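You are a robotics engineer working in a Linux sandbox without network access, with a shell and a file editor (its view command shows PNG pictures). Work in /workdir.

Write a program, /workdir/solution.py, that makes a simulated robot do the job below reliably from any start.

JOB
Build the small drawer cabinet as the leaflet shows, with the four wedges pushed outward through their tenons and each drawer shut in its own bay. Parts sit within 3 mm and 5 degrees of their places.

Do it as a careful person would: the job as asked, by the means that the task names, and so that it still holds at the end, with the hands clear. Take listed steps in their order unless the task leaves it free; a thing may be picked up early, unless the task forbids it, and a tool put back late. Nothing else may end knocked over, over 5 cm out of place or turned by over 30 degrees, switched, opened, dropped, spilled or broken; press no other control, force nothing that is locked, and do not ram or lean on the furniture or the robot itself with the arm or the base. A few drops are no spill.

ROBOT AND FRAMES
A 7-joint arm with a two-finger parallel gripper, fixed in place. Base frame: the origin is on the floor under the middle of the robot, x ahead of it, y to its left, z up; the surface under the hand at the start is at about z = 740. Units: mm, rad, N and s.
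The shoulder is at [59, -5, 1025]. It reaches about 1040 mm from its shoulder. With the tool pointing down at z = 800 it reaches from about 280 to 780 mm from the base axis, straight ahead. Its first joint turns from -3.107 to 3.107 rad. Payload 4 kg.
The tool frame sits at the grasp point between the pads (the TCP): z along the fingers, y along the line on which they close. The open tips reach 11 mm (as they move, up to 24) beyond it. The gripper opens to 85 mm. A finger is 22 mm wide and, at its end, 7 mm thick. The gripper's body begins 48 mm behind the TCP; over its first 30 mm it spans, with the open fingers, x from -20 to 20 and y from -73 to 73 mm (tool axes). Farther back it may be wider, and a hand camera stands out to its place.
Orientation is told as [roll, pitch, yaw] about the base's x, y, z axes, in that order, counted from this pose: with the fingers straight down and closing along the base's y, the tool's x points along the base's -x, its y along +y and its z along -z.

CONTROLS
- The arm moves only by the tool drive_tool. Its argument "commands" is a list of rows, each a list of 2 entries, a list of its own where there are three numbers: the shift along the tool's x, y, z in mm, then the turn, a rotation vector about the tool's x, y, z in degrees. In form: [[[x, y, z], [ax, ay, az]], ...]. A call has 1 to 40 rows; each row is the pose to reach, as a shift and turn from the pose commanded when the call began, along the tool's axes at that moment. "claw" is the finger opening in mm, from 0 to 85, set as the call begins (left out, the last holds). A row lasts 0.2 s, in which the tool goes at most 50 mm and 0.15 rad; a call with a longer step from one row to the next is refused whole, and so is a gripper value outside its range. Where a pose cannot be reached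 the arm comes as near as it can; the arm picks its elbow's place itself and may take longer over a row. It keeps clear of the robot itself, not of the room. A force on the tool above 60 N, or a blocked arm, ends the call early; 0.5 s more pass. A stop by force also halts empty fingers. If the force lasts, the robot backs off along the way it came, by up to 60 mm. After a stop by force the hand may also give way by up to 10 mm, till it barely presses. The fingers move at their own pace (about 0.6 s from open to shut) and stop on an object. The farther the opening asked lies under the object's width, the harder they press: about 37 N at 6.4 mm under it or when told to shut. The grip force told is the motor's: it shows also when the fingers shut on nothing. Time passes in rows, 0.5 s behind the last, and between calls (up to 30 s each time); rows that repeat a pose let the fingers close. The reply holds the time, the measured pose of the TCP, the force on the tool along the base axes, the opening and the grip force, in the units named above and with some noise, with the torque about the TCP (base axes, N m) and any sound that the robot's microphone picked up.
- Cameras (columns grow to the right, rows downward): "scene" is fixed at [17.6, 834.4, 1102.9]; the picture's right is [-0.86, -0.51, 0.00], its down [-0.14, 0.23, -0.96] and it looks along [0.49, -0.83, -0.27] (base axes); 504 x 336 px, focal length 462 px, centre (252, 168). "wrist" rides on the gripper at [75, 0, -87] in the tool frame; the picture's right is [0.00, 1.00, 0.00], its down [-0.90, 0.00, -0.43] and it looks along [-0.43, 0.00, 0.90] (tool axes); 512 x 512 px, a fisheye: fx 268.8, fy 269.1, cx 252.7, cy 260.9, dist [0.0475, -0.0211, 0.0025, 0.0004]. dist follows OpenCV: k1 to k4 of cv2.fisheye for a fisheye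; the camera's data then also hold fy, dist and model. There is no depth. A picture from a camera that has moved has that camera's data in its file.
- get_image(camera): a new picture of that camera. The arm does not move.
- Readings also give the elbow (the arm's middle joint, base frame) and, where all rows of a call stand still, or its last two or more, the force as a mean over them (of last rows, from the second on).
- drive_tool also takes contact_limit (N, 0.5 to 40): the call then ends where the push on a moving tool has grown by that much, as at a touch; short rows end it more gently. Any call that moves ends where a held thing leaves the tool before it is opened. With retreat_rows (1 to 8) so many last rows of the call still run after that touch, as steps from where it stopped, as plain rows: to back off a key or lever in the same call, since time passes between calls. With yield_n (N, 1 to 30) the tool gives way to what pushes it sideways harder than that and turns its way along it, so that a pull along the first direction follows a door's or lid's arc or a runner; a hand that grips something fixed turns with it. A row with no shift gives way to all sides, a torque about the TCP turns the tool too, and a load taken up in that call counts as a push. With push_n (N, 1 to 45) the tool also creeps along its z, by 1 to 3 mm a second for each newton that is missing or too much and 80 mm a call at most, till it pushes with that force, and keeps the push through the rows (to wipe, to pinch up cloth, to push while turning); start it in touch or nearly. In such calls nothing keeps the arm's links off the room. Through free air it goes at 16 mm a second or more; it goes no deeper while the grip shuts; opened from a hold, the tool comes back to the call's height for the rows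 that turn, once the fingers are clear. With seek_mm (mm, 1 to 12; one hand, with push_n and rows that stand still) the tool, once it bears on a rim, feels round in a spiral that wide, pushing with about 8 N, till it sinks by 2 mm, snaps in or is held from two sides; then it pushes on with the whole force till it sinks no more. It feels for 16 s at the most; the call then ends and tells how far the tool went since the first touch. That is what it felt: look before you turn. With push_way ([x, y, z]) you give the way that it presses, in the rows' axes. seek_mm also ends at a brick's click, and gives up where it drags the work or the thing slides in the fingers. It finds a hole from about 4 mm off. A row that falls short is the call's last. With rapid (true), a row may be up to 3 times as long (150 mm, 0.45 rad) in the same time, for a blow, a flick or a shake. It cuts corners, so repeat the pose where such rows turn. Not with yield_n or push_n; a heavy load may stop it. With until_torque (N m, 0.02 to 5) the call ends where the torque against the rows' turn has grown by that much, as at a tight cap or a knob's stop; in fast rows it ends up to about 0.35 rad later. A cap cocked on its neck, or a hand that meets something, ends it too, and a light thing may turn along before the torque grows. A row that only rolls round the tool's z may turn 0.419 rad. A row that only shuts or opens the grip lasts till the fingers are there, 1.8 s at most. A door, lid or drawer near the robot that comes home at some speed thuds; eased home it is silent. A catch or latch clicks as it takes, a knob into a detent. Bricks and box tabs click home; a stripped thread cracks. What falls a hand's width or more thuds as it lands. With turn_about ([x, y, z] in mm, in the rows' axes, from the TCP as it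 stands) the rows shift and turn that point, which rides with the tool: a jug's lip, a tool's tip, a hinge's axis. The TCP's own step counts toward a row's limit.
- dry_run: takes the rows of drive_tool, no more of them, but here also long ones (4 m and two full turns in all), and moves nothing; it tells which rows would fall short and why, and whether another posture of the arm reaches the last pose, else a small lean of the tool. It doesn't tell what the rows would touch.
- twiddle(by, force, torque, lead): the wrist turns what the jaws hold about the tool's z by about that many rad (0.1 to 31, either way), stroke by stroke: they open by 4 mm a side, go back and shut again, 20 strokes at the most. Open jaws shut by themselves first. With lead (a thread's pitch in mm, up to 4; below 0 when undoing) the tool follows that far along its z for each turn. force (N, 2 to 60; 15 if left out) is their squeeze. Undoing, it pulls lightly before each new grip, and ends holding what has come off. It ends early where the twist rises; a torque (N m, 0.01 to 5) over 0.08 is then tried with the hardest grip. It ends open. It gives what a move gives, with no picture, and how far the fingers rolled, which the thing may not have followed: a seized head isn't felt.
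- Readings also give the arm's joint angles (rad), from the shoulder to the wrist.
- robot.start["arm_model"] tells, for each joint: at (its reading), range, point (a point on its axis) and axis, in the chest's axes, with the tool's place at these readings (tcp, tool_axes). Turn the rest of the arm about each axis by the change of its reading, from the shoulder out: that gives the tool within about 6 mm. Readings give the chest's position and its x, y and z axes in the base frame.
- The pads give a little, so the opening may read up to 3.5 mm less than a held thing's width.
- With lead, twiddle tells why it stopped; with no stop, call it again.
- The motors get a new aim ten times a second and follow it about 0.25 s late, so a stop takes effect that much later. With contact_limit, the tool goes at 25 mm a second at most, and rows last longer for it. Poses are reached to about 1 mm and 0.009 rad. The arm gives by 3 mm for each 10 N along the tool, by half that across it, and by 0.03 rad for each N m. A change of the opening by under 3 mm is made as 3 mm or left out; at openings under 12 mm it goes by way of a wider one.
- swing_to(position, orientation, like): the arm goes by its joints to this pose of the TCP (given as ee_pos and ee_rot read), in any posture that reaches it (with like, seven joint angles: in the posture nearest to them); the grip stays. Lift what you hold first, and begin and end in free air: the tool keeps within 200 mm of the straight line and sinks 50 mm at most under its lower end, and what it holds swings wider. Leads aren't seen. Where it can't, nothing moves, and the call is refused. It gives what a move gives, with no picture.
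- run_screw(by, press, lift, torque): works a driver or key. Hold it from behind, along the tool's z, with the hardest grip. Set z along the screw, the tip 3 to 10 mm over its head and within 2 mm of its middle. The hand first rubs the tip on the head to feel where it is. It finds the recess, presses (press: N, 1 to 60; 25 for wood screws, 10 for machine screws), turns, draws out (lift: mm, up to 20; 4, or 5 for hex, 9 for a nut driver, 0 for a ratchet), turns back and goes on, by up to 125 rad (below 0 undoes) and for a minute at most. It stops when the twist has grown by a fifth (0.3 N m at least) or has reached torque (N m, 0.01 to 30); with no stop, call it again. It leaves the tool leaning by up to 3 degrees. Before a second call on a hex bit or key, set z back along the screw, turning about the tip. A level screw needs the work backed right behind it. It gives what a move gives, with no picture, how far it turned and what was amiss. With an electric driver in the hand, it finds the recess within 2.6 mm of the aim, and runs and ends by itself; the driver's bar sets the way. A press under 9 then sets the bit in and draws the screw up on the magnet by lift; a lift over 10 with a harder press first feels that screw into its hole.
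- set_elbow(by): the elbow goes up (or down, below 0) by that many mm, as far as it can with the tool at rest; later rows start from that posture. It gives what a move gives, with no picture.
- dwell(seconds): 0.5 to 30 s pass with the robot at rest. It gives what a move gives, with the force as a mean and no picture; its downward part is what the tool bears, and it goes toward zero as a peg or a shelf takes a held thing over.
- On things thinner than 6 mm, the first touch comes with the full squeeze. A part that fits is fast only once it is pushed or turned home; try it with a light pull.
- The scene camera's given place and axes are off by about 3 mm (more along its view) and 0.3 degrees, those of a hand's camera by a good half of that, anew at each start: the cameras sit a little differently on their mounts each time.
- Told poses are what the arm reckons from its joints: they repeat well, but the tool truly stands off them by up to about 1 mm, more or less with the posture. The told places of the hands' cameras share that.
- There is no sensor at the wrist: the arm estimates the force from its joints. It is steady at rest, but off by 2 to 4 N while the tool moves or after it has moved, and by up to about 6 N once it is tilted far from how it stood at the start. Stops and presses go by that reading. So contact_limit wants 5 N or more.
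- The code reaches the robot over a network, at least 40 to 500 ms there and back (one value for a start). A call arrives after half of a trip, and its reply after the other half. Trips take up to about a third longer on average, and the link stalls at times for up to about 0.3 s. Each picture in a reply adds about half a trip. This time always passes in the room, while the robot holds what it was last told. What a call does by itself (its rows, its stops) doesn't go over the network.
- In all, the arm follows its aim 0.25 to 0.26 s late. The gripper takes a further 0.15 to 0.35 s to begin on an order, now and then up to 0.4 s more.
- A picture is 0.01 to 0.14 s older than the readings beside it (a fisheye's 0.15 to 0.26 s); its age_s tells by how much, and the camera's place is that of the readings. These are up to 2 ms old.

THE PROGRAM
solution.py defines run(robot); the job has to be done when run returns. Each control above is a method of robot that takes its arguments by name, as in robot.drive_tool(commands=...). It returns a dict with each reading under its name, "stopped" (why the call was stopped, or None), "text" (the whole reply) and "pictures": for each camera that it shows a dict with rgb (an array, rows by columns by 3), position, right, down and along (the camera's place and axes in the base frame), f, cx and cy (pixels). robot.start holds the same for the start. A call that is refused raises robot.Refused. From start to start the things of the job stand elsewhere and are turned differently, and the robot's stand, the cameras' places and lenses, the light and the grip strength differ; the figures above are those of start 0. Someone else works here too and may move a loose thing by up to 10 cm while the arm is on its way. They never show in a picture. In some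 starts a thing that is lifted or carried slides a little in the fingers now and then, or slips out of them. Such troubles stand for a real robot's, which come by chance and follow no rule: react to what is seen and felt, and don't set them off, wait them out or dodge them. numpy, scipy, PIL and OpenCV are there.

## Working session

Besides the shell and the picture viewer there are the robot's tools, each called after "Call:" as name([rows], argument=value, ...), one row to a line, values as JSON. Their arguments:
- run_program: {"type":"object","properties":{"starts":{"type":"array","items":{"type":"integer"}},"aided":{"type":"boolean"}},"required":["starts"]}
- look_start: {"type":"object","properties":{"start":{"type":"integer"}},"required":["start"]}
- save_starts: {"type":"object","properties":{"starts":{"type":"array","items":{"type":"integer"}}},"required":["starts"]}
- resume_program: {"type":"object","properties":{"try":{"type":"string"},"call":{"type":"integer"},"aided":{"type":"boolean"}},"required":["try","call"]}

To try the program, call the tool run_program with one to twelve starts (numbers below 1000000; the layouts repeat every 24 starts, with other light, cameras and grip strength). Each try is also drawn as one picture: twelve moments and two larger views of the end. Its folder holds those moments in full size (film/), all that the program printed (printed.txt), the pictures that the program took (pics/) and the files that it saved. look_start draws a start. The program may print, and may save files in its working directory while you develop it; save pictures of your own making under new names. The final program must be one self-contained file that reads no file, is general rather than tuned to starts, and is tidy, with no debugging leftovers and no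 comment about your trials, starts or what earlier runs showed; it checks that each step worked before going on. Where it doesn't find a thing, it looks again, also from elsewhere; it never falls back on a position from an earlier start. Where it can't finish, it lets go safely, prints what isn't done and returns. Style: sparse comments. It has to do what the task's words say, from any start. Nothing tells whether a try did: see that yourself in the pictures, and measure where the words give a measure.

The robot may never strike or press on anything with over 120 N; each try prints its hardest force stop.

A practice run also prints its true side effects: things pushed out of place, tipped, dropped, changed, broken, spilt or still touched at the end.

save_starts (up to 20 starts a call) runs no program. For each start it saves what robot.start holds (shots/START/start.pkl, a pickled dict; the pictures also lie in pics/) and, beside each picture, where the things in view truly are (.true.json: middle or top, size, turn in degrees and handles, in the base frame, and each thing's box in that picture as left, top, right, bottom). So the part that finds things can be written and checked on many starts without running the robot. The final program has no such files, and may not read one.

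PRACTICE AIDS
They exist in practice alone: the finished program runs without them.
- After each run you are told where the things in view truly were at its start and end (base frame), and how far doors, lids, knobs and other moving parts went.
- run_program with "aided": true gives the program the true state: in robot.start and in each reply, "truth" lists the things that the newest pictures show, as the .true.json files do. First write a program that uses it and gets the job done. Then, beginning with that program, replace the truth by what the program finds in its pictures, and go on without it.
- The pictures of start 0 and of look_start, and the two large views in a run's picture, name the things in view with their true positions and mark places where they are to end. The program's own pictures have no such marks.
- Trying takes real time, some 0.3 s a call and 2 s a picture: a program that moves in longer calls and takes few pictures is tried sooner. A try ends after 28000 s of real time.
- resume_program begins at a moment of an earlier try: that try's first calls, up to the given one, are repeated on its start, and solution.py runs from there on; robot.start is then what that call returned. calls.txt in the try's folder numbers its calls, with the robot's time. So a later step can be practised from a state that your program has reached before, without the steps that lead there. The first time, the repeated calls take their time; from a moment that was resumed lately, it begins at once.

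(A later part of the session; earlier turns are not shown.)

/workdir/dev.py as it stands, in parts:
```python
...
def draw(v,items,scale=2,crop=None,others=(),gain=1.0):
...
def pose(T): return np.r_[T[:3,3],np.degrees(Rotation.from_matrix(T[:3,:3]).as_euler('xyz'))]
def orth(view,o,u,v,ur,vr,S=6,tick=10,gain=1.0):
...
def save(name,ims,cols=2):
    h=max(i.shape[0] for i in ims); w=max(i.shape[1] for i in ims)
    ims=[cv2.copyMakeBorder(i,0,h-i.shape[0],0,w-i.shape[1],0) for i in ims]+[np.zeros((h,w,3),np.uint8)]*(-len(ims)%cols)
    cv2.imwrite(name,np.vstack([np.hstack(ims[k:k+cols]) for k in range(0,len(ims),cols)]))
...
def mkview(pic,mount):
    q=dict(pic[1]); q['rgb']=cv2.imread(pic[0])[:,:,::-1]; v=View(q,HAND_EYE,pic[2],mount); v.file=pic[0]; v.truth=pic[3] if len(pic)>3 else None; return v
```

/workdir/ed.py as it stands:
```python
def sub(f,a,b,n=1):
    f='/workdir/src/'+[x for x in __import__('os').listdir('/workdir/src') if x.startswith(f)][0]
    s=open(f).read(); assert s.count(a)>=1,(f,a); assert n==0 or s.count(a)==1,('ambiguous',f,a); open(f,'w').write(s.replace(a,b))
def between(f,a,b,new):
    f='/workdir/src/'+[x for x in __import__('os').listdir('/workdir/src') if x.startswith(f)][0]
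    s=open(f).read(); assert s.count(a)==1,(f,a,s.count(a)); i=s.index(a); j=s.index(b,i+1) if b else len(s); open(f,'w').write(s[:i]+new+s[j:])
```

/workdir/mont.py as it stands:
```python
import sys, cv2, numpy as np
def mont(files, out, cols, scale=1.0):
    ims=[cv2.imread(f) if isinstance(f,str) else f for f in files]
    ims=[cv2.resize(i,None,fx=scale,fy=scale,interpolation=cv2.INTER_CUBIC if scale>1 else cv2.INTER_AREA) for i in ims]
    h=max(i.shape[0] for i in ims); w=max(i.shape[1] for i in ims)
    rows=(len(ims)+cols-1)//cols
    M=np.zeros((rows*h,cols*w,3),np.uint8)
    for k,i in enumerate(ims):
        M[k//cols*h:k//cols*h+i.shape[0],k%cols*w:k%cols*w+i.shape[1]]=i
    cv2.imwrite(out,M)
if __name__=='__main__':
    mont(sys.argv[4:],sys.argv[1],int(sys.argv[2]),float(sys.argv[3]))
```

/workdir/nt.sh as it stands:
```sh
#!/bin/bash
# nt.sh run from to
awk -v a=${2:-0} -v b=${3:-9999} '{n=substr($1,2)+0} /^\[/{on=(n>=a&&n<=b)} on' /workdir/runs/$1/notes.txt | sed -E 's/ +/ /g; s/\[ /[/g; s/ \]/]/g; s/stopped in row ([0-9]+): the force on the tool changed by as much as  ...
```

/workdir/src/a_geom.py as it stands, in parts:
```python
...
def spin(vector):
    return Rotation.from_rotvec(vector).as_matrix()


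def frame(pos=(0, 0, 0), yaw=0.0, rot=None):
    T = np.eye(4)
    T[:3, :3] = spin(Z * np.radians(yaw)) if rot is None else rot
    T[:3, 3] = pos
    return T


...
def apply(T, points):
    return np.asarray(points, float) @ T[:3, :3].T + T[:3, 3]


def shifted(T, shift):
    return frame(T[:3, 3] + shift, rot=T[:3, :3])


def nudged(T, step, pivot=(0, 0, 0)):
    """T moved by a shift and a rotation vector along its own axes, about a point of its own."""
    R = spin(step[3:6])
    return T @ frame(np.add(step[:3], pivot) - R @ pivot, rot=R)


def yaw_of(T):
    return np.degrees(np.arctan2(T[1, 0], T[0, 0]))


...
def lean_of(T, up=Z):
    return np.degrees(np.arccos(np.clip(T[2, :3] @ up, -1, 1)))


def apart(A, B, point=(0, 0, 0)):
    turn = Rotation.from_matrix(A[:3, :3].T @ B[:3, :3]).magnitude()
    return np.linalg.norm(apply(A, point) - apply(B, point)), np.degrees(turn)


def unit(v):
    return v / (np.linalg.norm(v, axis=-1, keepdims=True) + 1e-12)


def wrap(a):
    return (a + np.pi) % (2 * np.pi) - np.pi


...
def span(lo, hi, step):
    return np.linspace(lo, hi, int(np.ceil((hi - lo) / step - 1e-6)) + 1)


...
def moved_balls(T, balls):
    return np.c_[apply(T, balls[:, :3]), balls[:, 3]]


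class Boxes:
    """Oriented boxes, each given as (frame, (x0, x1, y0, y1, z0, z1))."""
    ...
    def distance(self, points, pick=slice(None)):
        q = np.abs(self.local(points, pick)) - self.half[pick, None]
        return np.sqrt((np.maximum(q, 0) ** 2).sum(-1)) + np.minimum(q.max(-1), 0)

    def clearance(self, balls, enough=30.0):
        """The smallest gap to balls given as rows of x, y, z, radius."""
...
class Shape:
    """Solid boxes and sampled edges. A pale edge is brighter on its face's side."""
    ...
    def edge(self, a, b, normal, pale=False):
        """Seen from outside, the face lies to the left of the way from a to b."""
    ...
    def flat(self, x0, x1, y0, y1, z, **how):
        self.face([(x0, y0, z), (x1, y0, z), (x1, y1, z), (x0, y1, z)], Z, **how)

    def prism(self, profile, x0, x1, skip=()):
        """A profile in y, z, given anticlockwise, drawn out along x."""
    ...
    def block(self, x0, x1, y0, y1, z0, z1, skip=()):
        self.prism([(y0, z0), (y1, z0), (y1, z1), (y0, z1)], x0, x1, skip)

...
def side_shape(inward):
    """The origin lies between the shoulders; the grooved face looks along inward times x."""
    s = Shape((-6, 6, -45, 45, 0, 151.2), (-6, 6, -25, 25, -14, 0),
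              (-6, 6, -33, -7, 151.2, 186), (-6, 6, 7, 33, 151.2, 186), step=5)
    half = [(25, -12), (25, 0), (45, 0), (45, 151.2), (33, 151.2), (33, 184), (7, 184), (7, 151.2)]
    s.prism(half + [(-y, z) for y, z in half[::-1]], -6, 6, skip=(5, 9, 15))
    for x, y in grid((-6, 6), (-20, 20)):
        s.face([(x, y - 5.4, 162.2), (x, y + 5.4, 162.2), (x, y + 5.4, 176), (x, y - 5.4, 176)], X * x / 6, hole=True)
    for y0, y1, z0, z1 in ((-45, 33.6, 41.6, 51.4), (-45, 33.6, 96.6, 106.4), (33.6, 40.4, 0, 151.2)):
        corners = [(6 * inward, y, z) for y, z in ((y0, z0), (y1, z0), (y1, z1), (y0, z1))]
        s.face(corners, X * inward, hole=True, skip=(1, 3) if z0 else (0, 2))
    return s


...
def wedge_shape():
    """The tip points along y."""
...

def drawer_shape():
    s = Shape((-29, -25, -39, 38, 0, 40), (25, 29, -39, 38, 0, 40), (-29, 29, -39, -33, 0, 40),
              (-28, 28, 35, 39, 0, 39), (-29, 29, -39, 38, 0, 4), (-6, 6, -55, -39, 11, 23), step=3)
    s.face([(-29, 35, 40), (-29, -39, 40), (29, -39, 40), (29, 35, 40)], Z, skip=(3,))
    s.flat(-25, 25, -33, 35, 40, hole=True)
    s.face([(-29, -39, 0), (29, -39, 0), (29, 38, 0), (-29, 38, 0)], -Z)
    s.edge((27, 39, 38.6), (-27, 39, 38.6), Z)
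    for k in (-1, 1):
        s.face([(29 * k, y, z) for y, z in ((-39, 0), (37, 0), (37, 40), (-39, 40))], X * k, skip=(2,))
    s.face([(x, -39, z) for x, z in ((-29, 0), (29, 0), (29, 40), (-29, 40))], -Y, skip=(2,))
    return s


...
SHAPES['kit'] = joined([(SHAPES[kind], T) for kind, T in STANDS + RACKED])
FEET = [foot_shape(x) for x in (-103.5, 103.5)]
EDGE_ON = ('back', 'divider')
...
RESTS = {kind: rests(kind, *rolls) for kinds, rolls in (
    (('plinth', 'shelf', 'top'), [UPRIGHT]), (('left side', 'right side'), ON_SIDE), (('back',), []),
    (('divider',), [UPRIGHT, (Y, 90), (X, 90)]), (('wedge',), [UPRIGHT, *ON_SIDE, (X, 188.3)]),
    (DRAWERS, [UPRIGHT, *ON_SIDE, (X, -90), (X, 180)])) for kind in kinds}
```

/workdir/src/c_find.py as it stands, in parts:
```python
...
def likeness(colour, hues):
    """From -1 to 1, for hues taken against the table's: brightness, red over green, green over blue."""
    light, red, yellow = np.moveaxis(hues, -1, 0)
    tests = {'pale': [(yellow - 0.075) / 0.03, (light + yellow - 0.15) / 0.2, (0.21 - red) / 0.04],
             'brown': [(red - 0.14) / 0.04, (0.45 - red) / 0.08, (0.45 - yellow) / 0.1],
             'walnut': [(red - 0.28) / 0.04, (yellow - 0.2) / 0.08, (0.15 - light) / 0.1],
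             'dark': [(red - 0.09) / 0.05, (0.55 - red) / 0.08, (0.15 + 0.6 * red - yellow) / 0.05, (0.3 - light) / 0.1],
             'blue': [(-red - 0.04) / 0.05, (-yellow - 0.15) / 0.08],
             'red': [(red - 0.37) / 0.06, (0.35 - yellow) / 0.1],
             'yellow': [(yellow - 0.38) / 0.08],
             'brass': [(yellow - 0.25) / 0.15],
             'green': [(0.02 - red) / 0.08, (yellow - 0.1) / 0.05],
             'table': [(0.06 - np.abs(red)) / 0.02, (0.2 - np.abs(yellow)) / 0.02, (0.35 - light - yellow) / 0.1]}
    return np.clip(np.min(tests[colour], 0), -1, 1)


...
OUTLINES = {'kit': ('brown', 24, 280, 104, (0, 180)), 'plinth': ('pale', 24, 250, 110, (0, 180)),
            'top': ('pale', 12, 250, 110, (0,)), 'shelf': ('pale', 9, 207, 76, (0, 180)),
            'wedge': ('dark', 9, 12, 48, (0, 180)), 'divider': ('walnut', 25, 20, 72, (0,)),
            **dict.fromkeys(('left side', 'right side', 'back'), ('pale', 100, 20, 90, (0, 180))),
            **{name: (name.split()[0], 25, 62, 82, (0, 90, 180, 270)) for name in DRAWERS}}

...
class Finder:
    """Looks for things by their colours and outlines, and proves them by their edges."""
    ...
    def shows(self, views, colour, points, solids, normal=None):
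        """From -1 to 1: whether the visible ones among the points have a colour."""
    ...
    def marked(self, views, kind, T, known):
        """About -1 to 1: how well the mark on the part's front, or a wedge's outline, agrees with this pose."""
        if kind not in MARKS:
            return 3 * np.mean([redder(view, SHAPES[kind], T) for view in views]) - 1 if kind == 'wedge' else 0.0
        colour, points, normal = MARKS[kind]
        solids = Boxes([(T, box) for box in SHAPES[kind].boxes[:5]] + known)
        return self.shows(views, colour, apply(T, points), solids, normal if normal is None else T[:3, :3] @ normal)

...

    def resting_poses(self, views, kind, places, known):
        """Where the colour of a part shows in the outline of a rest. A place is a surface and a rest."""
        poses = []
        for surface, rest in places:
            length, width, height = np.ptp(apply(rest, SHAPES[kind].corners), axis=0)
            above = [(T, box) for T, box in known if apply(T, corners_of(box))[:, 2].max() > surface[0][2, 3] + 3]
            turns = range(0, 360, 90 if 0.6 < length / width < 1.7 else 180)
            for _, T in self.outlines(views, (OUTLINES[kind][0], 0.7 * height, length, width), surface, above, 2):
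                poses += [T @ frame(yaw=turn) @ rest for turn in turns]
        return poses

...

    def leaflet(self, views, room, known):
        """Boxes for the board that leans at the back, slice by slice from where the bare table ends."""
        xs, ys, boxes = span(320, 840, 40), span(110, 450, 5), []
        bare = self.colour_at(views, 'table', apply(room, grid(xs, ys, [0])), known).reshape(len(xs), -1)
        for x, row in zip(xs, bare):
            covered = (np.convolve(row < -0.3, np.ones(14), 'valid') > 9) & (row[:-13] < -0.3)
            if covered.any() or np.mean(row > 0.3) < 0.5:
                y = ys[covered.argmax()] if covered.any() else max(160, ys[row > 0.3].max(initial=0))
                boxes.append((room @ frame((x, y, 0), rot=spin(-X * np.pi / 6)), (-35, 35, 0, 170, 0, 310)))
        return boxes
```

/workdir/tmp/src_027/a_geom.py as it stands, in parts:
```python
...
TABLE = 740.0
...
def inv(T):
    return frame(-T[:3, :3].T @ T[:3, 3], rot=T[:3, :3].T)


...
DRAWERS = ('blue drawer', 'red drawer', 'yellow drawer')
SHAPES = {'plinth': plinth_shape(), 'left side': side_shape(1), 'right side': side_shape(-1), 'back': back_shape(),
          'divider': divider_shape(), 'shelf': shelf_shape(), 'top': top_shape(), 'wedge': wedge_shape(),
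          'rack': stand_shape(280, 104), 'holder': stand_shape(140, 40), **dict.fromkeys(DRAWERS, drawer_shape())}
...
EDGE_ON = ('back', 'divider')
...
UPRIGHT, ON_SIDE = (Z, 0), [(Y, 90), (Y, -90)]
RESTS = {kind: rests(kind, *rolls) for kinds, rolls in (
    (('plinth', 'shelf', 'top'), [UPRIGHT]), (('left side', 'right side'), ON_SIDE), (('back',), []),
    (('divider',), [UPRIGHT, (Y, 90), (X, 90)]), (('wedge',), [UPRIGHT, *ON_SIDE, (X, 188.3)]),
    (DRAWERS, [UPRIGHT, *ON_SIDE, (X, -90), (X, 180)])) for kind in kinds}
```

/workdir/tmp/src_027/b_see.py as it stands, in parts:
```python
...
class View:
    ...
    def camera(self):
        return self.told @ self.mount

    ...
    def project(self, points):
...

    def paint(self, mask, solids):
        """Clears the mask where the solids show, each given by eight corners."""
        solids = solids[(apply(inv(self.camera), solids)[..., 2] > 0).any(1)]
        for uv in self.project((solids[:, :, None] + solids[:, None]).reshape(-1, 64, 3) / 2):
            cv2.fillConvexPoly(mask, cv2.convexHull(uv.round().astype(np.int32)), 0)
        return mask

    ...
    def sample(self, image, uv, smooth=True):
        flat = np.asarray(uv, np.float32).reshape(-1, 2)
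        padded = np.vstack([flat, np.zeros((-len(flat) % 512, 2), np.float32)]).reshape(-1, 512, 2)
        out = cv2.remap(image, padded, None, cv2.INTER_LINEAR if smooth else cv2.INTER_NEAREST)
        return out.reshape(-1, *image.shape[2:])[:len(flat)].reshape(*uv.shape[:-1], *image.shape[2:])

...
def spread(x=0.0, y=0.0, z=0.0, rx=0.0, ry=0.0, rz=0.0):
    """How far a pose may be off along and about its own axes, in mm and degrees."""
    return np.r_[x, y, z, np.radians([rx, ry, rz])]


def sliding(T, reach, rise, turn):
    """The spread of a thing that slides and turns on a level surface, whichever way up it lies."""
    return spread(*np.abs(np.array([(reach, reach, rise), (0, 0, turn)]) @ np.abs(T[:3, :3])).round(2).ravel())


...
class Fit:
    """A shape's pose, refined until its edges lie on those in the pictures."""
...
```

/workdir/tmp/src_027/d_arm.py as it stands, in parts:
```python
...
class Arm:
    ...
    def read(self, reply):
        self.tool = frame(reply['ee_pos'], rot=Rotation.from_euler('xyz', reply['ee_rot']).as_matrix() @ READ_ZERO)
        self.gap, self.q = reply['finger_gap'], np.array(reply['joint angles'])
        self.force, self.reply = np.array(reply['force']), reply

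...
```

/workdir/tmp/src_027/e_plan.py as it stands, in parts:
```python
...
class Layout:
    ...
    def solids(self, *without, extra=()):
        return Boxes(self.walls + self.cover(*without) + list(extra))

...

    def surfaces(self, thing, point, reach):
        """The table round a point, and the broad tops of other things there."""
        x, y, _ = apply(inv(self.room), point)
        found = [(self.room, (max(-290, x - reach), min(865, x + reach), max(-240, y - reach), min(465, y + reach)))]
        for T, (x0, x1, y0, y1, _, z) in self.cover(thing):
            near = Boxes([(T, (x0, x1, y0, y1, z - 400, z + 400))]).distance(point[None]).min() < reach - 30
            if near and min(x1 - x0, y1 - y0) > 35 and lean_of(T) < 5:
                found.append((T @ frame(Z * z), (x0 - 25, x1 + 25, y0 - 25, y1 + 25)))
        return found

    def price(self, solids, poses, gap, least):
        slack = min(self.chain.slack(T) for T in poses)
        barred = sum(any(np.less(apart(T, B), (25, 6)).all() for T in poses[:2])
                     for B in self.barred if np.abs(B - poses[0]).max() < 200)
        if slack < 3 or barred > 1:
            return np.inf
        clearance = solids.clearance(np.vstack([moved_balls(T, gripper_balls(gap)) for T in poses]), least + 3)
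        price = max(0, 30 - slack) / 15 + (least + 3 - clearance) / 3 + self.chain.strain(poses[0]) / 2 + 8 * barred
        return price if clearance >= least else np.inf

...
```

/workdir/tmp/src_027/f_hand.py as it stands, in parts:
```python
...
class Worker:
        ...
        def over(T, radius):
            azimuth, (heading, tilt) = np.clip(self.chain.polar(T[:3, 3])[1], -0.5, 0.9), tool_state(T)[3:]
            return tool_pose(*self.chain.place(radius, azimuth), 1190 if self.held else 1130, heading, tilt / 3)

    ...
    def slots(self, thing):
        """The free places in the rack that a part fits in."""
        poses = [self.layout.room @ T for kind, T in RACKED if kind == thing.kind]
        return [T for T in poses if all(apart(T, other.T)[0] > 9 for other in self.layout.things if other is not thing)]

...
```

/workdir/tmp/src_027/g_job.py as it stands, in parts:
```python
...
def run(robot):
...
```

```bash
cd /workdir && ./r - <<'E'
from ed import *
sub('a',"""    for y0, y1, z0, z1 in ((-45, 33.6, 41.6, 51.4), (-45, 33.6, 96.6, 106.4), (33.6, 40.4, 0, 151.2)):
        corners""","""    return grooved(s, inward)


def grooved(s, inward):
    for y0, y1, z0, z1 in ((-45, 33.6, 41.6, 51.4), (-45, 33.6, 96.6, 106.4), (33.6, 40.4, 0, 151.2)):
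        corners""")
sub('a',"""FEET = [""","""GROOVES = {kind: grooved(Shape(*SHAPES[kind].boxes), inward) for kind, inward in (('left side', 1), ('right side', -1))}
FEET = [""")
sub('a',"(('back',), []),\n    (('divider',), [UPRIGHT, (Y, 90), (X, 90)])","(('back',), [UPRIGHT]),\n    (('divider',), [UPRIGHT, (Y, 90), (X, 90)])")
sub('b',"""    def paint(self""","""    def rays(self, uv):
        fx, fy, cx, cy, k = self.lens
        xy, angles = (uv - (cx, cy)) / (fx, fy), np.linspace(0, 1.5, 300)
        t = np.interp(np.linalg.norm(xy, axis=1), angles * np.polyval([*k[::-1], 1], angles ** 2), angles)[:, None]
        return np.c_[np.sin(t) * unit(xy), np.cos(t)] @ self.camera[:3, :3].T

    def paint(self""")
sub('c',"""             'walnut': [(red - 0.28) / 0.04, (yellow - 0.2) / 0.08, (0.15 - light) / 0.1],
""","")
sub('c',"""            'wedge': ('dark', 9, 12, 48, (0, 180)), 'divider': ('walnut', 25, 20, 72, (0,)),
            **dict.fromkeys(('left side', 'right side', 'back'), ('pale', 100, 20, 90, (0, 180))),
""","""            'wedge': ('dark', 9, 12, 48, (0, 180)),
""")
sub('c',"""        \"\"\"About -1 to 1: how well the mark on the part's front, or a wedge's outline, agrees with this pose.\"\"\"
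""","""        \"\"\"About -1 to 1: how well a part's mark, a side's grooves or a wedge's outline agree with this pose.\"\"\"
        if kind in GROOVES:
            fit = Fit(views, GROOVES[kind], T, spread(1, 1, 1, 0.5, 0.5, 0.5), known, coarse=False)
            return (3 * fit.score - 1) * (fit.count > 40)
""")
between('c',"    def resting_poses(","    def leaflet(","")
s=open('src/c_find.py').read()+'''

# ---------------------------------------------------------------- finding what lies anyhow

class Ridges:
    """All edges in a picture: for each pixel on one its ray, its plane through the eye, and the step in colour."""

    def __init__(self, view):
        dx, dy = (cv2.Sobel(view.tones, -1, *order) * np.float32([0.25, 0.6, 0.3]) for order in ((1, 0), (0, 1)))
        xx, xy, yy = (cv2.GaussianBlur((a * b).sum(-1), (0, 0), 0.6) for a, b in ((dx, dx), (dx, dy), (dy, dy)))
        angle, least = np.arctan2(2 * xy, xx - yy) / 2, 2.5 + 0.05 * view.tones[..., 0]
        across = np.stack([np.cos(angle), np.sin(angle)], -1)
        step = dx * across[..., :1] + dy * across[..., 1:]
        g, uv = np.linalg.norm(step, axis=-1), np.moveaxis(np.indices(angle.shape)[::-1], 0, -1)
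        left, right = (view.sample(g, uv + k * across) for k in (-1, 1))
        on = (g > np.maximum(least, np.maximum(left, right))) & (view.open > 0)
        uv = (uv + across * ((right - left) / (2 * (2 * g - left - right) + 1e-6))[..., None])[on]
        self.view, self.rays, self.steps = view, view.rays(uv), (step / least[..., None])[on] * (0.5, 1, 1)
        self.planes = unit(np.cross(self.rays, view.rays(uv + across[on][:, ::-1] * (1, -1))))
        _, labels = cv2.distanceTransformWithLabels(np.uint8(~on), cv2.DIST_L2, 3, labelType=cv2.DIST_LABEL_PIXEL)
        self.nearest = np.float32(labels - 1)

    def agree(self, points, planes, steps):
        """From 0 to 1: whether edges like the given ones show at the points."""
        view = self.view
        k = view.sample(self.nearest, view.project(points), False).astype(int)
        rays, alike = unit(points - view.eye), (self.planes[k] * planes).sum(-1)
        off = (rays * self.planes[k]).sum(-1) ** 2 / 0.8 ** 2 + ((rays - self.rays[k]) ** 2).sum(-1) / 1.8 ** 2
        other = self.steps[k] * np.sign(alike)[..., None]
        same = 2 * (other * steps).sum(-1) / (other ** 2 + steps ** 2).sum(-1)
        return np.exp(-0.5 * off * view.lens[0] ** 2 - (1 - alike ** 2) / 0.3) * np.maximum(0.3 + 0.7 * same, 0)


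def edge_cloud(views, point, reach, solids):
    """Points on the edges that pictures taken side by side show round a point, but for those of known solids."""
    ridges, cloud = [Ridges(view) for view in views], [np.zeros((0, 3))]
    for first in ridges[:3]:
        eye = first.view.eye
        depths = 1 / np.linspace(1 / (np.linalg.norm(point - eye) + reach + 60), 1 / 85, 220)
        near = np.flatnonzero(np.linalg.norm(np.cross(first.rays, point - eye), axis=1) < reach)[::2]
        for pick in np.split(near[:, None], range(500, len(near), 500)) if len(near) else ():
            points = eye + first.rays[pick] * depths[:, None]
            votes = np.mean([other.agree(points, first.planes[pick], first.steps[pick])
                             for other in ridges if other is not first], 0) * (points[..., 2] > TABLE - 8)
            best = points[np.arange(len(points)), votes.argmax(1)][votes.max(1) > 0.46]
            cloud.append(best[solids.distance(best).min(0) > 3.5])
    cloud = np.vstack(cloud)
    cloud = cloud[cKDTree(cloud).query_ball_point(cloud, 3.5, return_length=True) > 3]
    cell = np.unique(np.floor(cloud / 2), axis=0, return_inverse=True)[1].ravel()
    return np.stack([np.bincount(cell, values) / np.bincount(cell) for values in cloud.T], 1)


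def straight_runs(points, count):
    """The two ends of each of the longest straight runs among points."""
    random, runs = np.random.default_rng(0), []
    for _ in range(count):
        pairs = points[cKDTree(points).query_pairs(25, output_type='ndarray')]
        pairs = pairs[np.linalg.norm(pairs[:, 0] - pairs[:, 1], axis=1) > 8]
        if not len(pairs):
            break
        a, b = np.moveaxis(pairs[random.integers(len(pairs), size=300), None], 2, 0)
        on = np.linalg.norm(np.cross(points - a, unit(b - a)), axis=-1) < 1.3
        on = max(on & (np.linalg.norm(points - a, axis=-1) < 60), key=np.sum)
        for _ in range(3):
            middle = points[on].mean(0)
            way = np.linalg.svd(points[on] - middle, full_matrices=False)[2][0]
            along, off = (points - middle) @ way, np.linalg.norm(np.cross(points - middle, way), axis=1)
            near = off <= max(1.5, off.min())
            pieces = np.sort(along[near])
            piece = max(np.split(pieces, np.flatnonzero(np.diff(pieces) > 14) + 1), key=len)
            on = near & (along >= piece[0]) & (along <= piece[-1])
        if len(piece) > 4 and np.ptp(piece) > 12:
            runs.append(middle + np.outer(piece[[0, -1]], way))
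        points = points[~on]
    return runs


def axes_along(way):
    across = unit(np.cross(way, np.eye(3)[np.abs(way).argmin()]))
    return np.column_stack([unit(way), across, np.cross(unit(way), across)])


def distinct(poses, point, shift, turn, count):
    """The first poses that differ from all before them."""
    found = []
    for T in poses:
        if len(found) < count and not any(np.less(apart(T, other, point), (shift, turn)).all() for other in found):
            found.append(T)
    return found


class Wireframe:
    """A shape's edges, to be laid on points in space."""

    def __init__(self, shape):
        self.shape, self.lines = shape, np.array(sorted(shape.lines))
        self.tree = cKDTree(np.vstack([np.linspace(a, b, int(np.linalg.norm(b - a)) + 2) for a, b in self.lines]))

    def explains(self, T, points):
        """About how many of the points lie on an edge. There may be many poses at once."""
        local = (points - T[..., None, :3, 3]) @ T[..., :3, :3]
        return np.exp(-0.5 * (self.tree.query(local, distance_upper_bound=6)[0] / 1.8) ** 2).sum(-1)

    def settle(self, T, points):
        for _ in range(12):
            local = apply(inv(T), points)
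            gaps, nearest = self.tree.query(local)
            weights = np.exp(-0.5 * (gaps / 2.5) ** 2) + 1e-9
            pair = local, self.tree.data[nearest]
            a, b = (np.average(p, 0, weights) for p in pair)
            u, _, v = np.linalg.svd((pair[0] - a).T * weights @ (pair[1] - b))
            R = u * (1, 1, np.linalg.det(u @ v)) @ v
            T = T @ frame(a - R @ b, rot=R)
        return T

    def along(self, run, cloud):
        """The poses with an edge along a run that explain most of the cloud."""
        length, poses = np.linalg.norm(run[1] - run[0]), [np.zeros((0, 4, 4))]
        points = cloud[np.linalg.norm(cloud - run.mean(0), axis=1) < max(length, self.shape.size)]
        rolls = axes_along(run[1] - run[0]) @ spin(np.outer(np.radians(range(0, 360, 12)), X))
        for a, b in self.lines:
            spare = np.linalg.norm(b - a) - length
            slides = np.linspace(-spare / 2, spare / 2, min(4, int(spare / 5)) + 1) if spare > 5 else [0]
            for slide in slides if -9 < spare < 1.5 * length + 10 else ():
                T = np.tile(np.eye(4), (len(rolls), 1, 1))
                T[:, :3, :3] = rolls @ axes_along(b - a).T
                T[:, :3, 3] = run.mean(0) - T[:, :3, :3] @ ((a + b) / 2 + slide * unit(b - a))
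                poses.append(T[(T[:, 2, :3] @ self.shape.corners.T).min(1) + T[:, 2, 3] > TABLE - 8])
        poses = np.concatenate(poses)
        best = np.argsort(-self.explains(poses, points[::len(points) // 60 + 1]))[:400]
        return [self.settle(T, points) for T in distinct(poses[best], self.shape.middle, 8, 20, 10)]

    def lookalikes(self, T):
        """The poses in which the shape fills about the same room."""
        extent = np.ptp(self.tree.data, axis=0)
        middle = self.tree.data.min(0) + extent / 2
        return [T @ frame(middle - R @ middle, rot=R) for R in Rotation.create_group('O').as_matrix().round()
                if np.abs(np.abs(R) @ extent - extent).max() < 8]


class Sighting:
    """Pictures from places side by side, searched for a part. It may reach into known solids only at its slots."""

    def __init__(self, finder, views, kind, point, reach, known, solids, slots):
        self.finder, self.views, self.kind, self.known, self.solids = finder, views, kind, known, solids
        self.shape, self.wires = SHAPES[kind], Wireframe(SHAPES[kind])
        self.cloud, self.turn = edge_cloud(views, point, reach, solids), min(8, 700 / self.shape.size)
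        self.slots = [T for T in slots if np.linalg.norm((T[:3, 3] - point)[:2]) < reach]
        self.holes = Boxes([(T, box) for T in slots for box in self.shape.boxes])

    def rate(self, T, limits, coarse=False, bonus=0.0):
        """A fit with its merit: by its edges in the pictures and in space, its colour and how it lies."""
        fit = Fit(self.views, self.shape, T, limits, self.known, coarse=coarse)
        balls, kind = moved_balls(fit.T, self.shape.balls()), self.kind
        free = balls[self.holes.distance(balls[:, :3]).min(0, initial=9) > 2]
        sunk, afloat = -self.solids.clearance(free) if len(free) else 0, self.solids.clearance(balls)
        colour = 0.5 if kind in EDGE_ON else self.finder.shows(
            self.views, OUTLINES.get(kind, ['pale'])[0], balls[:, :3], Boxes(self.known))
        fit.bonus = bonus
        fit.merit = (fit.score * fit.count / (fit.count + 50) + bonus - 0.02 * max(0, sunk - 2.5, afloat - 3)
                     + 0.35 * np.tanh(self.wires.explains(fit.T, self.cloud) / self.shape.size)
                     + 0.2 * colour + 0.12 * self.finder.marked(self.views, kind, fit.T, self.known))
        return fit

    def right_way_up(self, T):
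        """A plain plate is the same whichever way it is turned over."""
        poses = self.wires.lookalikes(T) if self.kind in EDGE_ON else [T]
        return max(poses, key=lambda T: T[2, :3] @ (-0.3, 0.6, 1))

    def rested(self, T):
        """The fit of a pose that is set straight and laid on what is under it, if it is near to that."""
        up = min((rest[2, :3] for rest in RESTS[self.kind]), key=lambda up: lean_of(T, up))
        if lean_of(T, up) < 15:
            T = nudged(T, np.r_[0, 0, 0, unit(np.cross(up, T[2, :3])) * np.radians(lean_of(T, up))], self.shape.middle)
            T = Fit(self.views, self.shape, T, sliding(T, 4, 5, self.turn), self.known).T
            poses = [shifted(T, Z * rise) for rise in span(-4, 3.5, 0.25)]
            clear = np.argmax([self.solids.clearance(moved_balls(T, self.shape.balls())) > -0.1 for T in poses])
            if clear:
                yield self.rate(poses[clear], sliding(T, 3, 0, self.turn), bonus=0.05 + 0.02 * (up[2] > 0.9))

    def fits(self, guesses=()):
        """The ways in which the part may lie here, the likeliest first."""
        shape, tried = self.shape, []
        poses = [self.right_way_up(T) for run in straight_runs(self.cloud, 16) for T in self.wires.along(run, self.cloud)]
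        poses.sort(key=lambda T: -self.wires.explains(T, self.cloud))
        for T in distinct(poses, shape.middle, 4, 10, 200):
            if (sum(apart(T, other, shape.middle)[0] < shape.size / 2 for other in tried) < 10
                    and self.solids.clearance(moved_balls(T, shape.balls())) < 10):
                tried.append(T)
        loose = spread(3, 3, 3, *[self.turn] * 3)
        fits = [self.rate(T, loose) for T in tried[:60]] + [self.rate(T, loose, True) for T in guesses]
        for T in self.slots:
            fits += [self.rate(T, sliding(T, 2, 1, 2), bonus=0.05)]
            fits += [self.rate(shifted(T, 6 * Z), spread(2, 6, 8, 14, 2, 2), True)] if self.kind == 'divider' else []
        fits.sort(key=lambda fit: -fit.merit)
        for best in [fit.T for fit in fits[:3]] + list(guesses[:1]):
            for T in [best] if self.kind in EDGE_ON else self.wires.lookalikes(best):
                fits += [self.rate(T, loose, True), *self.rested(T)]
        return sorted(fits, key=lambda fit: -fit.merit)
'''
open('src/c_find.py','w').write(s)
between('e',"    def surfaces(","    def price(","")
E
cat > tmp/h.py <<'E'
from dev import *
DS=[d for f in sorted(glob.glob('tmp/ds_*.pkl')) for d in pickle.load(open(f,'rb'))]
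for d in DS: d["cover"]=[(T,(*b[:5],28) if tuple(b)==(-70,70,-20,20,0,24) else b) for T,b in d["cover"]]
def load(i):
    d=DS[i]; return d,[mkview(p,d['mount']) for p in d['pics']]
def finder_of(d):
    f=Finder.__new__(Finder); f.table=d['table']; f.depth_doubt=0; return f
def sighting(i,reach=240):
    d,views=load(i); return d,Sighting(finder_of(d),views,d['kind'],d['centre'],d.get('reach',reach),d['cover'],Boxes(d['walls']+d['cover']),d['slots'])
def show(d,views,cloud,reach,items=()):
    v=views[0]; im=draw(v,list(items),2,gain=1.3,others=d['cover'])
    for p,uv in zip(cloud,v.project(cloud)):
        c=cv2.applyColorMap(np.uint8([[np.clip((p[2]-738)*4,0,255)]]),cv2.COLORMAP_JET)[0,0]
        im[min(1023,int(uv[1]*2+1)):int(uv[1]*2+3),int(uv[0]*2+1):int(uv[0]*2+3)]=c
    c=np.clip(v.project(d['centre'])*2,reach,1024-reach).astype(int)
    im=cv2.resize(im[c[1]-reach:c[1]+reach,c[0]-reach:c[0]+reach],(480,480)); return im
ZC={'plinth':12,'left side':86.5,'right side':86.5,'back':75.5,'divider':24.5,'shelf':11.5,'top':29,'wedge':8}
def err(d,T):
    c=apply(T,(0,-8 if d['kind'] in DRAWERS else 0,ZC.get(d['kind'],20)))
    if not d['true']: return 'c%s t%d'%(c.round(),lean_of(T))
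    t=min(d['true'],key=lambda t:np.linalg.norm(c-t['centre'])); e=np.linalg.norm(c-t['centre'])
    return 'far' if e>25 else 'e%.1f y%d t%d/%d'%(e,np.degrees(wrap(np.radians(yaw_of(T)+90*(d['kind']=='wedge')-t['yaw']))),lean_of(T),t['tilt'])
E
cat > tmp/t.py <<'E'
from tmp.h import *
ids=[i for i in range(len(DS)) if not DS[i]['true'] or min(np.linalg.norm((t['centre']-DS[i]['centre'])[:2]) for t in DS[i]['true'])<200] if sys.argv[2]=='all' else list(map(int,sys.argv[2:]))
for i in ids[int(sys.argv[1])::2]:
    t=time.time(); d,S=sighting(i); fits=S.fits()
    def s(f): return 'M%.2f s%.2f %s'%(f.merit,f.score,'R'*(f.bonus>0))+err(d,f.T)
    other=[f for f in fits if not any(np.less(apart(T,fits[0].T,f.shape.middle),(8,30)).all() for T in (S.wires.lookalikes(f.T) if d['kind'] in ('divider','back','top') else [f.T]))]
    print('%02d'%i,d['kind'][:5],'%.0fs'%(time.time()-t),' | '.join(s(f) for f in fits[:1]+other[:1]),flush=True)
E
cat > two.sh <<'E'
#!/bin/bash
export OMP_NUM_THREADS=1 OPENBLAS_NUM_THREADS=1; f=$1; shift
./r $f 0 "$@" > tmp/o0 2>&1 & ./r $f 1 "$@" > tmp/o1 2>&1; wait; cat tmp/o0 tmp/o1 | sort -s -k1,1
E
chmod +x two.sh; ./two.sh tmp/t.py 0 3 17 18 21 24 32 34 40 45 54 55 56 58 59 60 62 67 77 79 80 82
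```

```text
                                                                    ~^^^
                                                                    ~^^^
                                                         ~~~~~~~~~~^^^^^^^^^^^^^^^^^^^^^^^^^^^^^^^^^^
                                                         ~~~~~~~~~~^^^^^^^^^^^^^^^^^^^^^^^^^^^^^^^^^^
                                                       ~~~^^~~~~~~~~~~
                                                       ~~~^^~~~~~~~~~~
    def s(f): return 'M%.2f s%.2f %s'%(f.merit,f.score,'R'*(f.bonus>0))+err(d,f.T)
    def s(f): return 'M%.2f s%.2f %s'%(f.merit,f.score,'R'*(f.bonus>0))+err(d,f.T)
    print('%02d'%i,d['kind'][:5],'%.0fs'%(time.time()-t),' | '.join(s(f) for f in fits[:1]+other[:1]),flush=True)
    print('%02d'%i,d['kind'][:5],'%.0fs'%(time.time()-t),' | '.join(s(f) for f in fits[:1]+other[:1]),flush=True)
    print('%02d'%i,d['kind'][:5],'%.0fs'%(time.time()-t),' | '.join(s(f) for f in fits[:1]+other[:1]),flush=True)
    print('%02d'%i,d['kind'][:5],'%.0fs'%(time.time()-t),' | '.join(s(f) for f in fits[:1]+other[:1]),flush=True)
  File "/workdir/tmp/t.py", line 7, in <module>
  File "/workdir/tmp/t.py", line 7, in <genexpr>
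  File "/workdir/tmp/t.py", line 5, in s
  File "/workdir/tmp/t.py", line 7, in <module>
  File "/workdir/tmp/t.py", line 7, in <genexpr>
  File "/workdir/tmp/t.py", line 5, in s
Traceback (most recent call last):
Traceback (most recent call last):
TypeError: can't multiply sequence by non-int of type 'numpy.bool'
TypeError: can't multiply sequence by non-int of type 'numpy.bool'
```

```bash
cd /workdir && sed -i "s/'R'\*(f.bonus>0)/'R'*int(f.bonus>0)/" tmp/t.py && ./two.sh tmp/t.py 0 3 17 18 21 24 32 34 40 45 54 55 56 58 59 60 62 67 77 79 80 82
```

```text
00 wedge 9s M1.27 s0.74 Re0.3 y0 t0/0 | M1.18 s0.64 e5.2 y179 t174/0
03 wedge 8s M1.23 s0.68 Re0.6 y0 t0/0 | M1.14 s0.56 Re4.3 y179 t171/0
17 divid 3s M0.85 s0.46 e5.9 y-179 t13/0 | M0.19 s0.06 far
18 divid 6s M0.85 s0.71 e1.4 y0 t6/8 | M0.66 s0.49 far
21 divid 4s M0.36 s0.56 far | M0.36 s0.21 Rfar
24 wedge 12s M1.37 s0.75 Re4.2 y-179 t171/0 | M1.34 s0.72 Re1.5 y0 t0/0
32 wedge 11s M1.36 s0.79 Re4.5 y-70 t89/90 | M1.21 s0.61 Re0.9 y5 t89/90
34 wedge 9s M1.20 s0.94 e2.5 y37 t86/90 | M1.07 s0.80 e4.6 y-101 t90/90
40 divid 6s M1.07 s0.72 e1.1 y0 t13/13 | M0.80 s0.64 e17.3 y-179 t76/13
45 divid 7s M0.80 s0.44 e8.8 y0 t15/13 | M0.77 s0.39 e6.5 y0 t13/13
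54 wedge 11s M1.11 s0.62 e4.5 y154 t91/90 | M0.99 s0.60 e5.3 y-20 t85/90
55 wedge 11s M0.44 s0.36 Rfar | M0.44 s0.50 far
56 left  14s M1.36 s0.70 e3.9 y0 t87/87 | M1.16 s0.70 e3.8 y178 t86/87
58 left  14s M1.41 s0.75 e3.1 y0 t87/87 | M1.24 s0.75 e3.2 y-179 t87/87
59 left  20s M1.45 s0.76 Re1.3 y18 t89/90 | M1.33 s0.81 Re1.2 y-88 t89/90
60 left  16s M1.45 s0.80 e1.9 y-104 t90/90 | M1.33 s0.86 e2.1 y70 t90/90
62 back 4s M0.90 s0.64 e2.9 y-179 t1/2 | M0.24 s0.10 Rfar
67 divid 6s M1.14 s0.82 e2.0 y179 t1/0 | M0.93 s0.52 Re12.4 y179 t0/0
77 red d 9s M1.34 s0.72 Rc[252. 445. 760.] t179 | M1.19 s0.50 Rc[252. 445. 760.] t0
79 red d 8s M1.26 s0.65 Rc[252. 445. 760.] t179 | M1.15 s0.46 Rc[252. 445. 760.] t0
80 red d 6s M-0.14 s0.04 c[228. 676. 782.] t96 | M-0.19 s0.03 c[228. 677. 782.] t87
82 red d 3s M0.07 s0.00 Rc[582. 217. 784.] t0 | M0.07 s0.00 Rc[577. 205. 784.] t0
```

```bash
cd /workdir && cat > tmp/v.py <<'E'
from tmp.h import *
ims=[]
for i in (33,30,37):
    d,S=sighting(i,70); f=S.fits()[0]; T=f.T; up=np.sign(T[2,0]); print(i,err(d,T),up)
    o=apply(T,(5*up,0,0))
    im=np.mean([orth(v,o,T[:3,1],T[:3,2],(-32,32),(-8,24),10,4,1.3) for v in S.views],0).astype(np.uint8)
    cv2.polylines(im,[np.int32([((y+32)*10,(z+8)*10) for y,z in ((-24,0),(24,0),(24,9),(-24,16))])],True,(0,255,0),1); ims.append(im)
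d,S=sighting(60,140); f=S.fits()[0]; print(f.T[2,:3]); ims.append(cv2.resize(draw(S.views[0],[(f.shape,f.T)],2,320,d['cover']),(640,640))[160:480])
save('tmp/a.png',ims,2)
E
./r tmp/v.py
```

```text
33 e1.2 y-110 t90/90 -1.0
30 e0.9 y40 t89/90 -1.0
37 e0.6 y-19 t89/90 1.0
[ 1.  0. -0.]
```

View /workdir/tmp/a.png

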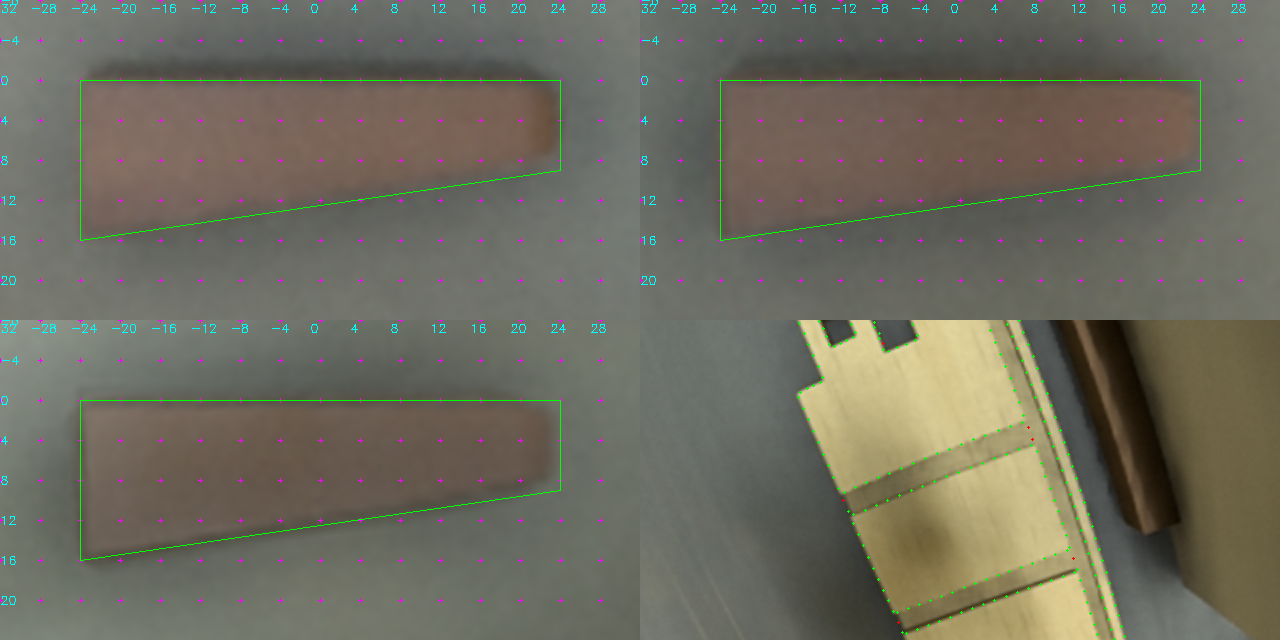

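```bash
cd /workdir && ./r - <<'E'
from ed import *
sub('a',"""def drawer_shape():""","""def fallen_wedge_shape():
    \"\"\"With the edges that show only from the side or from below.\"\"\"
    s = Shape(*wedge_shape().boxes, step=2.5)
    s.prism([(-24, 0), (22, 0), (22, 9), (-24, 16)], -5, 5, skip=(1,))
    tip = [(4, 24, 7.8), (-4, 24, 7.8), (-4, 24, 1), (4, 24, 1)]
    for a, b, normal in zip(tip, tip[1:] + tip[:1], (Z, -X, -Z, X)):
        s.edge(a, b, normal)
    return s


def fallen_drawer_shape():
    s = Shape(*drawer_shape().boxes, step=3)
    s.block(-29, 29, -39, 38, 0, 40)
    s.flat(-25, 25, -33, 35, 40, hole=True)
    return s


def drawer_shape():""")
sub('a',"GROOVES = {","FALLEN = {**SHAPES, 'wedge': fallen_wedge_shape(), **dict.fromkeys(DRAWERS, fallen_drawer_shape())}\nGROOVES = {")
sub('c',"self.shape, self.wires = SHAPES[kind], Wireframe(SHAPES[kind])","self.shape, self.wires = FALLEN[kind], Wireframe(FALLEN[kind])")
E
./two.sh tmp/t.py 0 2 3 4 5 6 7 9 10 24 25 26 27 28 29 30 31 32 33 34 35 36 37 38 39 42 43 54 74 75 76 79
```

```text
00 wedge 11s M1.24 s0.65 Re0.4 y0 t0/0 | M1.16 s0.57 Re4.1 y179 t171/0
02 wedge 12s M1.20 s0.66 Re1.3 y0 t0/0 | M1.17 s0.63 Re4.1 y179 t171/0
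03 wedge 11s M1.19 s0.59 Re0.6 y0 t0/0 | M1.15 s0.54 Re4.2 y-179 t171/0
04 wedge 9s M1.35 s0.73 Re1.1 y0 t0/0 | M1.29 s0.69 Re3.8 y-179 t171/0
05 wedge 9s M1.31 s0.70 Re0.9 y0 t0/0 | M1.25 s0.65 Re4.1 y-179 t171/0
06 wedge 9s M1.40 s0.73 Re0.6 y0 t0/0 | M1.31 s0.67 Re4.1 y179 t171/0
07 wedge 11s M1.39 s0.78 e2.2 y0 t0/0 | M1.32 s0.65 Re4.5 y179 t171/0
09 wedge 10s M1.26 s0.72 e2.1 y0 t2/0 | M1.21 s0.68 e5.5 y-179 t172/0
10 wedge 10s M1.37 s0.71 Re0.2 y0 t0/0 | M1.31 s0.66 Re3.9 y-179 t171/0
24 wedge 13s M1.37 s0.71 Re1.4 y0 t0/0 | M1.34 s0.69 Re4.1 y-179 t171/0
25 wedge 15s M1.40 s0.73 Re1.1 y0 t0/0 | M1.32 s0.67 Re4.0 y-179 t171/0
26 wedge 12s M1.35 s0.71 Re1.1 y0 t0/0 | M1.31 s0.73 e5.3 y179 t175/0
27 wedge 12s M1.30 s0.63 Re1.0 y0 t0/0 | M1.23 s0.59 Re4.4 y-179 t171/0
28 wedge 11s M1.29 s0.71 Re0.9 y4 t89/90 | M1.26 s0.67 Re3.7 y1 t89/90
29 wedge 10s M1.29 s0.73 e3.2 y-119 t90/90 | M1.22 s0.69 e4.4 y81 t88/90
30 wedge 11s M1.26 s0.61 Re0.9 y-101 t90/90 | M1.23 s0.58 Re3.7 y2 t89/90
31 wedge 12s M1.30 s0.67 Re1.1 y0 t89/90 | M1.27 s0.63 Re4.7 y-13 t89/90
32 wedge 12s M1.32 s0.70 Re1.5 y14 t89/90 | M1.30 s0.68 Re4.5 y3 t89/90
33 wedge 11s M1.35 s0.70 Re1.2 y-18 t89/90 | M1.29 s0.65 Re4.4 y30 t89/90
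34 wedge 10s M1.15 s0.84 e3.3 y72 t88/90 | M1.12 s0.81 e4.7 y-112 t91/90
35 wedge 11s M1.23 s0.57 Re0.4 y138 t90/90 | M1.21 s0.55 Re3.7 y-25 t89/90
36 wedge 10s M1.27 s0.67 Re0.6 y-20 t89/90 | M1.26 s0.66 Re3.9 y4 t89/90
37 wedge 11s M1.28 s0.65 Re0.8 y-11 t89/90 | M1.23 s0.62 Re4.3 y15 t89/90
38 wedge 11s M1.36 s0.72 Re1.1 y0 t0/0 | M1.30 s0.68 Re4.1 y-179 t171/0
39 wedge 10s M1.34 s0.68 Re0.6 y0 t0/0 | M1.26 s0.61 Re3.9 y-179 t171/0
42 wedge 10s M1.36 s0.69 Re1.2 y0 t0/0 | M1.30 s0.66 Re4.1 y179 t171/0
43 wedge 11s M1.36 s0.68 Re0.7 y0 t0/0 | M1.28 s0.62 Re3.6 y179 t171/0
54 wedge 12s M1.13 s0.62 e2.5 y-97 t90/90 | M1.12 s0.62 e4.5 y87 t89/90
74 wedge 9s M1.33 s0.67 Re0.2 y0 t0/0 | M1.29 s0.64 Re4.0 y179 t171/0
75 wedge 11s M1.23 s0.62 e2.9 y0 t1/0 | M1.21 s0.55 Re4.8 y179 t171/0
76 red d 10s M1.28 s0.70 Rc[252. 446. 760.] t179 | M1.07 s0.73 Rc[238. 442. 760.] t179
79 red d 8s M1.26 s0.65 Rc[252. 445. 760.] t179 | M1.10 s0.41 Rc[252. 445. 760.] t0
```

```bash
cd /workdir && W=230 ./nt.sh 027_start8 677 697 | grep -v "find \|locate" | head; ./r - <<'E'
from dev import *
L=pickle.load(open('runs/027_start8/log.pkl','rb'))
for k in range(675,690):
    n,kw,d=L[k]; print(k+1,n,len(kw.get('commands',[])),{a:b for a,b in kw.items() if a not in('commands','like')},np.round(d.get('ee_pos',0)),np.round(np.degrees(d.get('ee_rot',0))),d.get('finger_gap'),d.get('stopped'))
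E
```

```text
[677 1330] no route [197.78 533.24 829.57 180 -63 14.93] [1.11 0.89 0.25 1.3 -0.47 1.4 -0.44]
[679 1349] TROUBLE the arm finds no way ['build', 'choose', 'fetch', 'carry', 'set_down', 'go']
[686 1370] elbow 58 0 [0.51 1.37 -0.81 1.04 -0.2 1.35 2.02] [0.83 1.21 0.02 1.07 -0.92 1.6 2.42] [0.07 0.02 -0.14 0 0.03 0.23]
676 drive_tool 1 {'claw': 0.0} [250. 445. 774.] [   0.  -27. -164.] 58.5 None
677 drive_tool 9 {} [250. 444. 834.] [   0.  -27. -164.] 58.5 None
678 drive_tool 19 {} [ 334.  345. 1190.] [   0.   -9. -164.] 58.5 None
679 swing_to 0 {'position': [333.60838603909235, 344.77584023609273, 1190.0], 'orientation': [0.0, 0.36651914292038024, -2.8810461338312496]} [ 334.  345. 1190.] [   0.   21. -165.] 58.5 None
680 drive_tool 28 {} [226. 533. 829.] [  0.  63. -15.] 58.5 None
681 get_image 0 {'camera': 'wrist'} 0 0.0 None None
682 drive_tool 5 {} [225. 533. 808.] [  0.  63. -15.] 58.5 None
683 drive_tool 8 {'contact_limit': 12.0} [226. 533. 785.] [  1.  63. -15.] 58.5 None
684 drive_tool 1 {'claw': 66.0} [226. 533. 784.] [ -1.  63. -16.] 66.5 None
685 drive_tool 7 {} [225. 533. 826.] [ -1.  63. -16.] 66.5 None
686 set_elbow 0 {'by': 62.87177065216315} [226. 533. 826.] [ -0.  63. -16.] 66.5 None
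687 drive_tool 13 {'claw': 0.0} [244. 504. 943.] [  0.  -0. -46.] 58.5 None
688 get_image 0 {'camera': 'wrist'} 0 0.0 None None
689 drive_tool 5 {} [290. 526. 950.] [  0.  -0. -46.] 58.5 None
690 get_image 0 {'camera': 'wrist'} 0 0.0 None None
```

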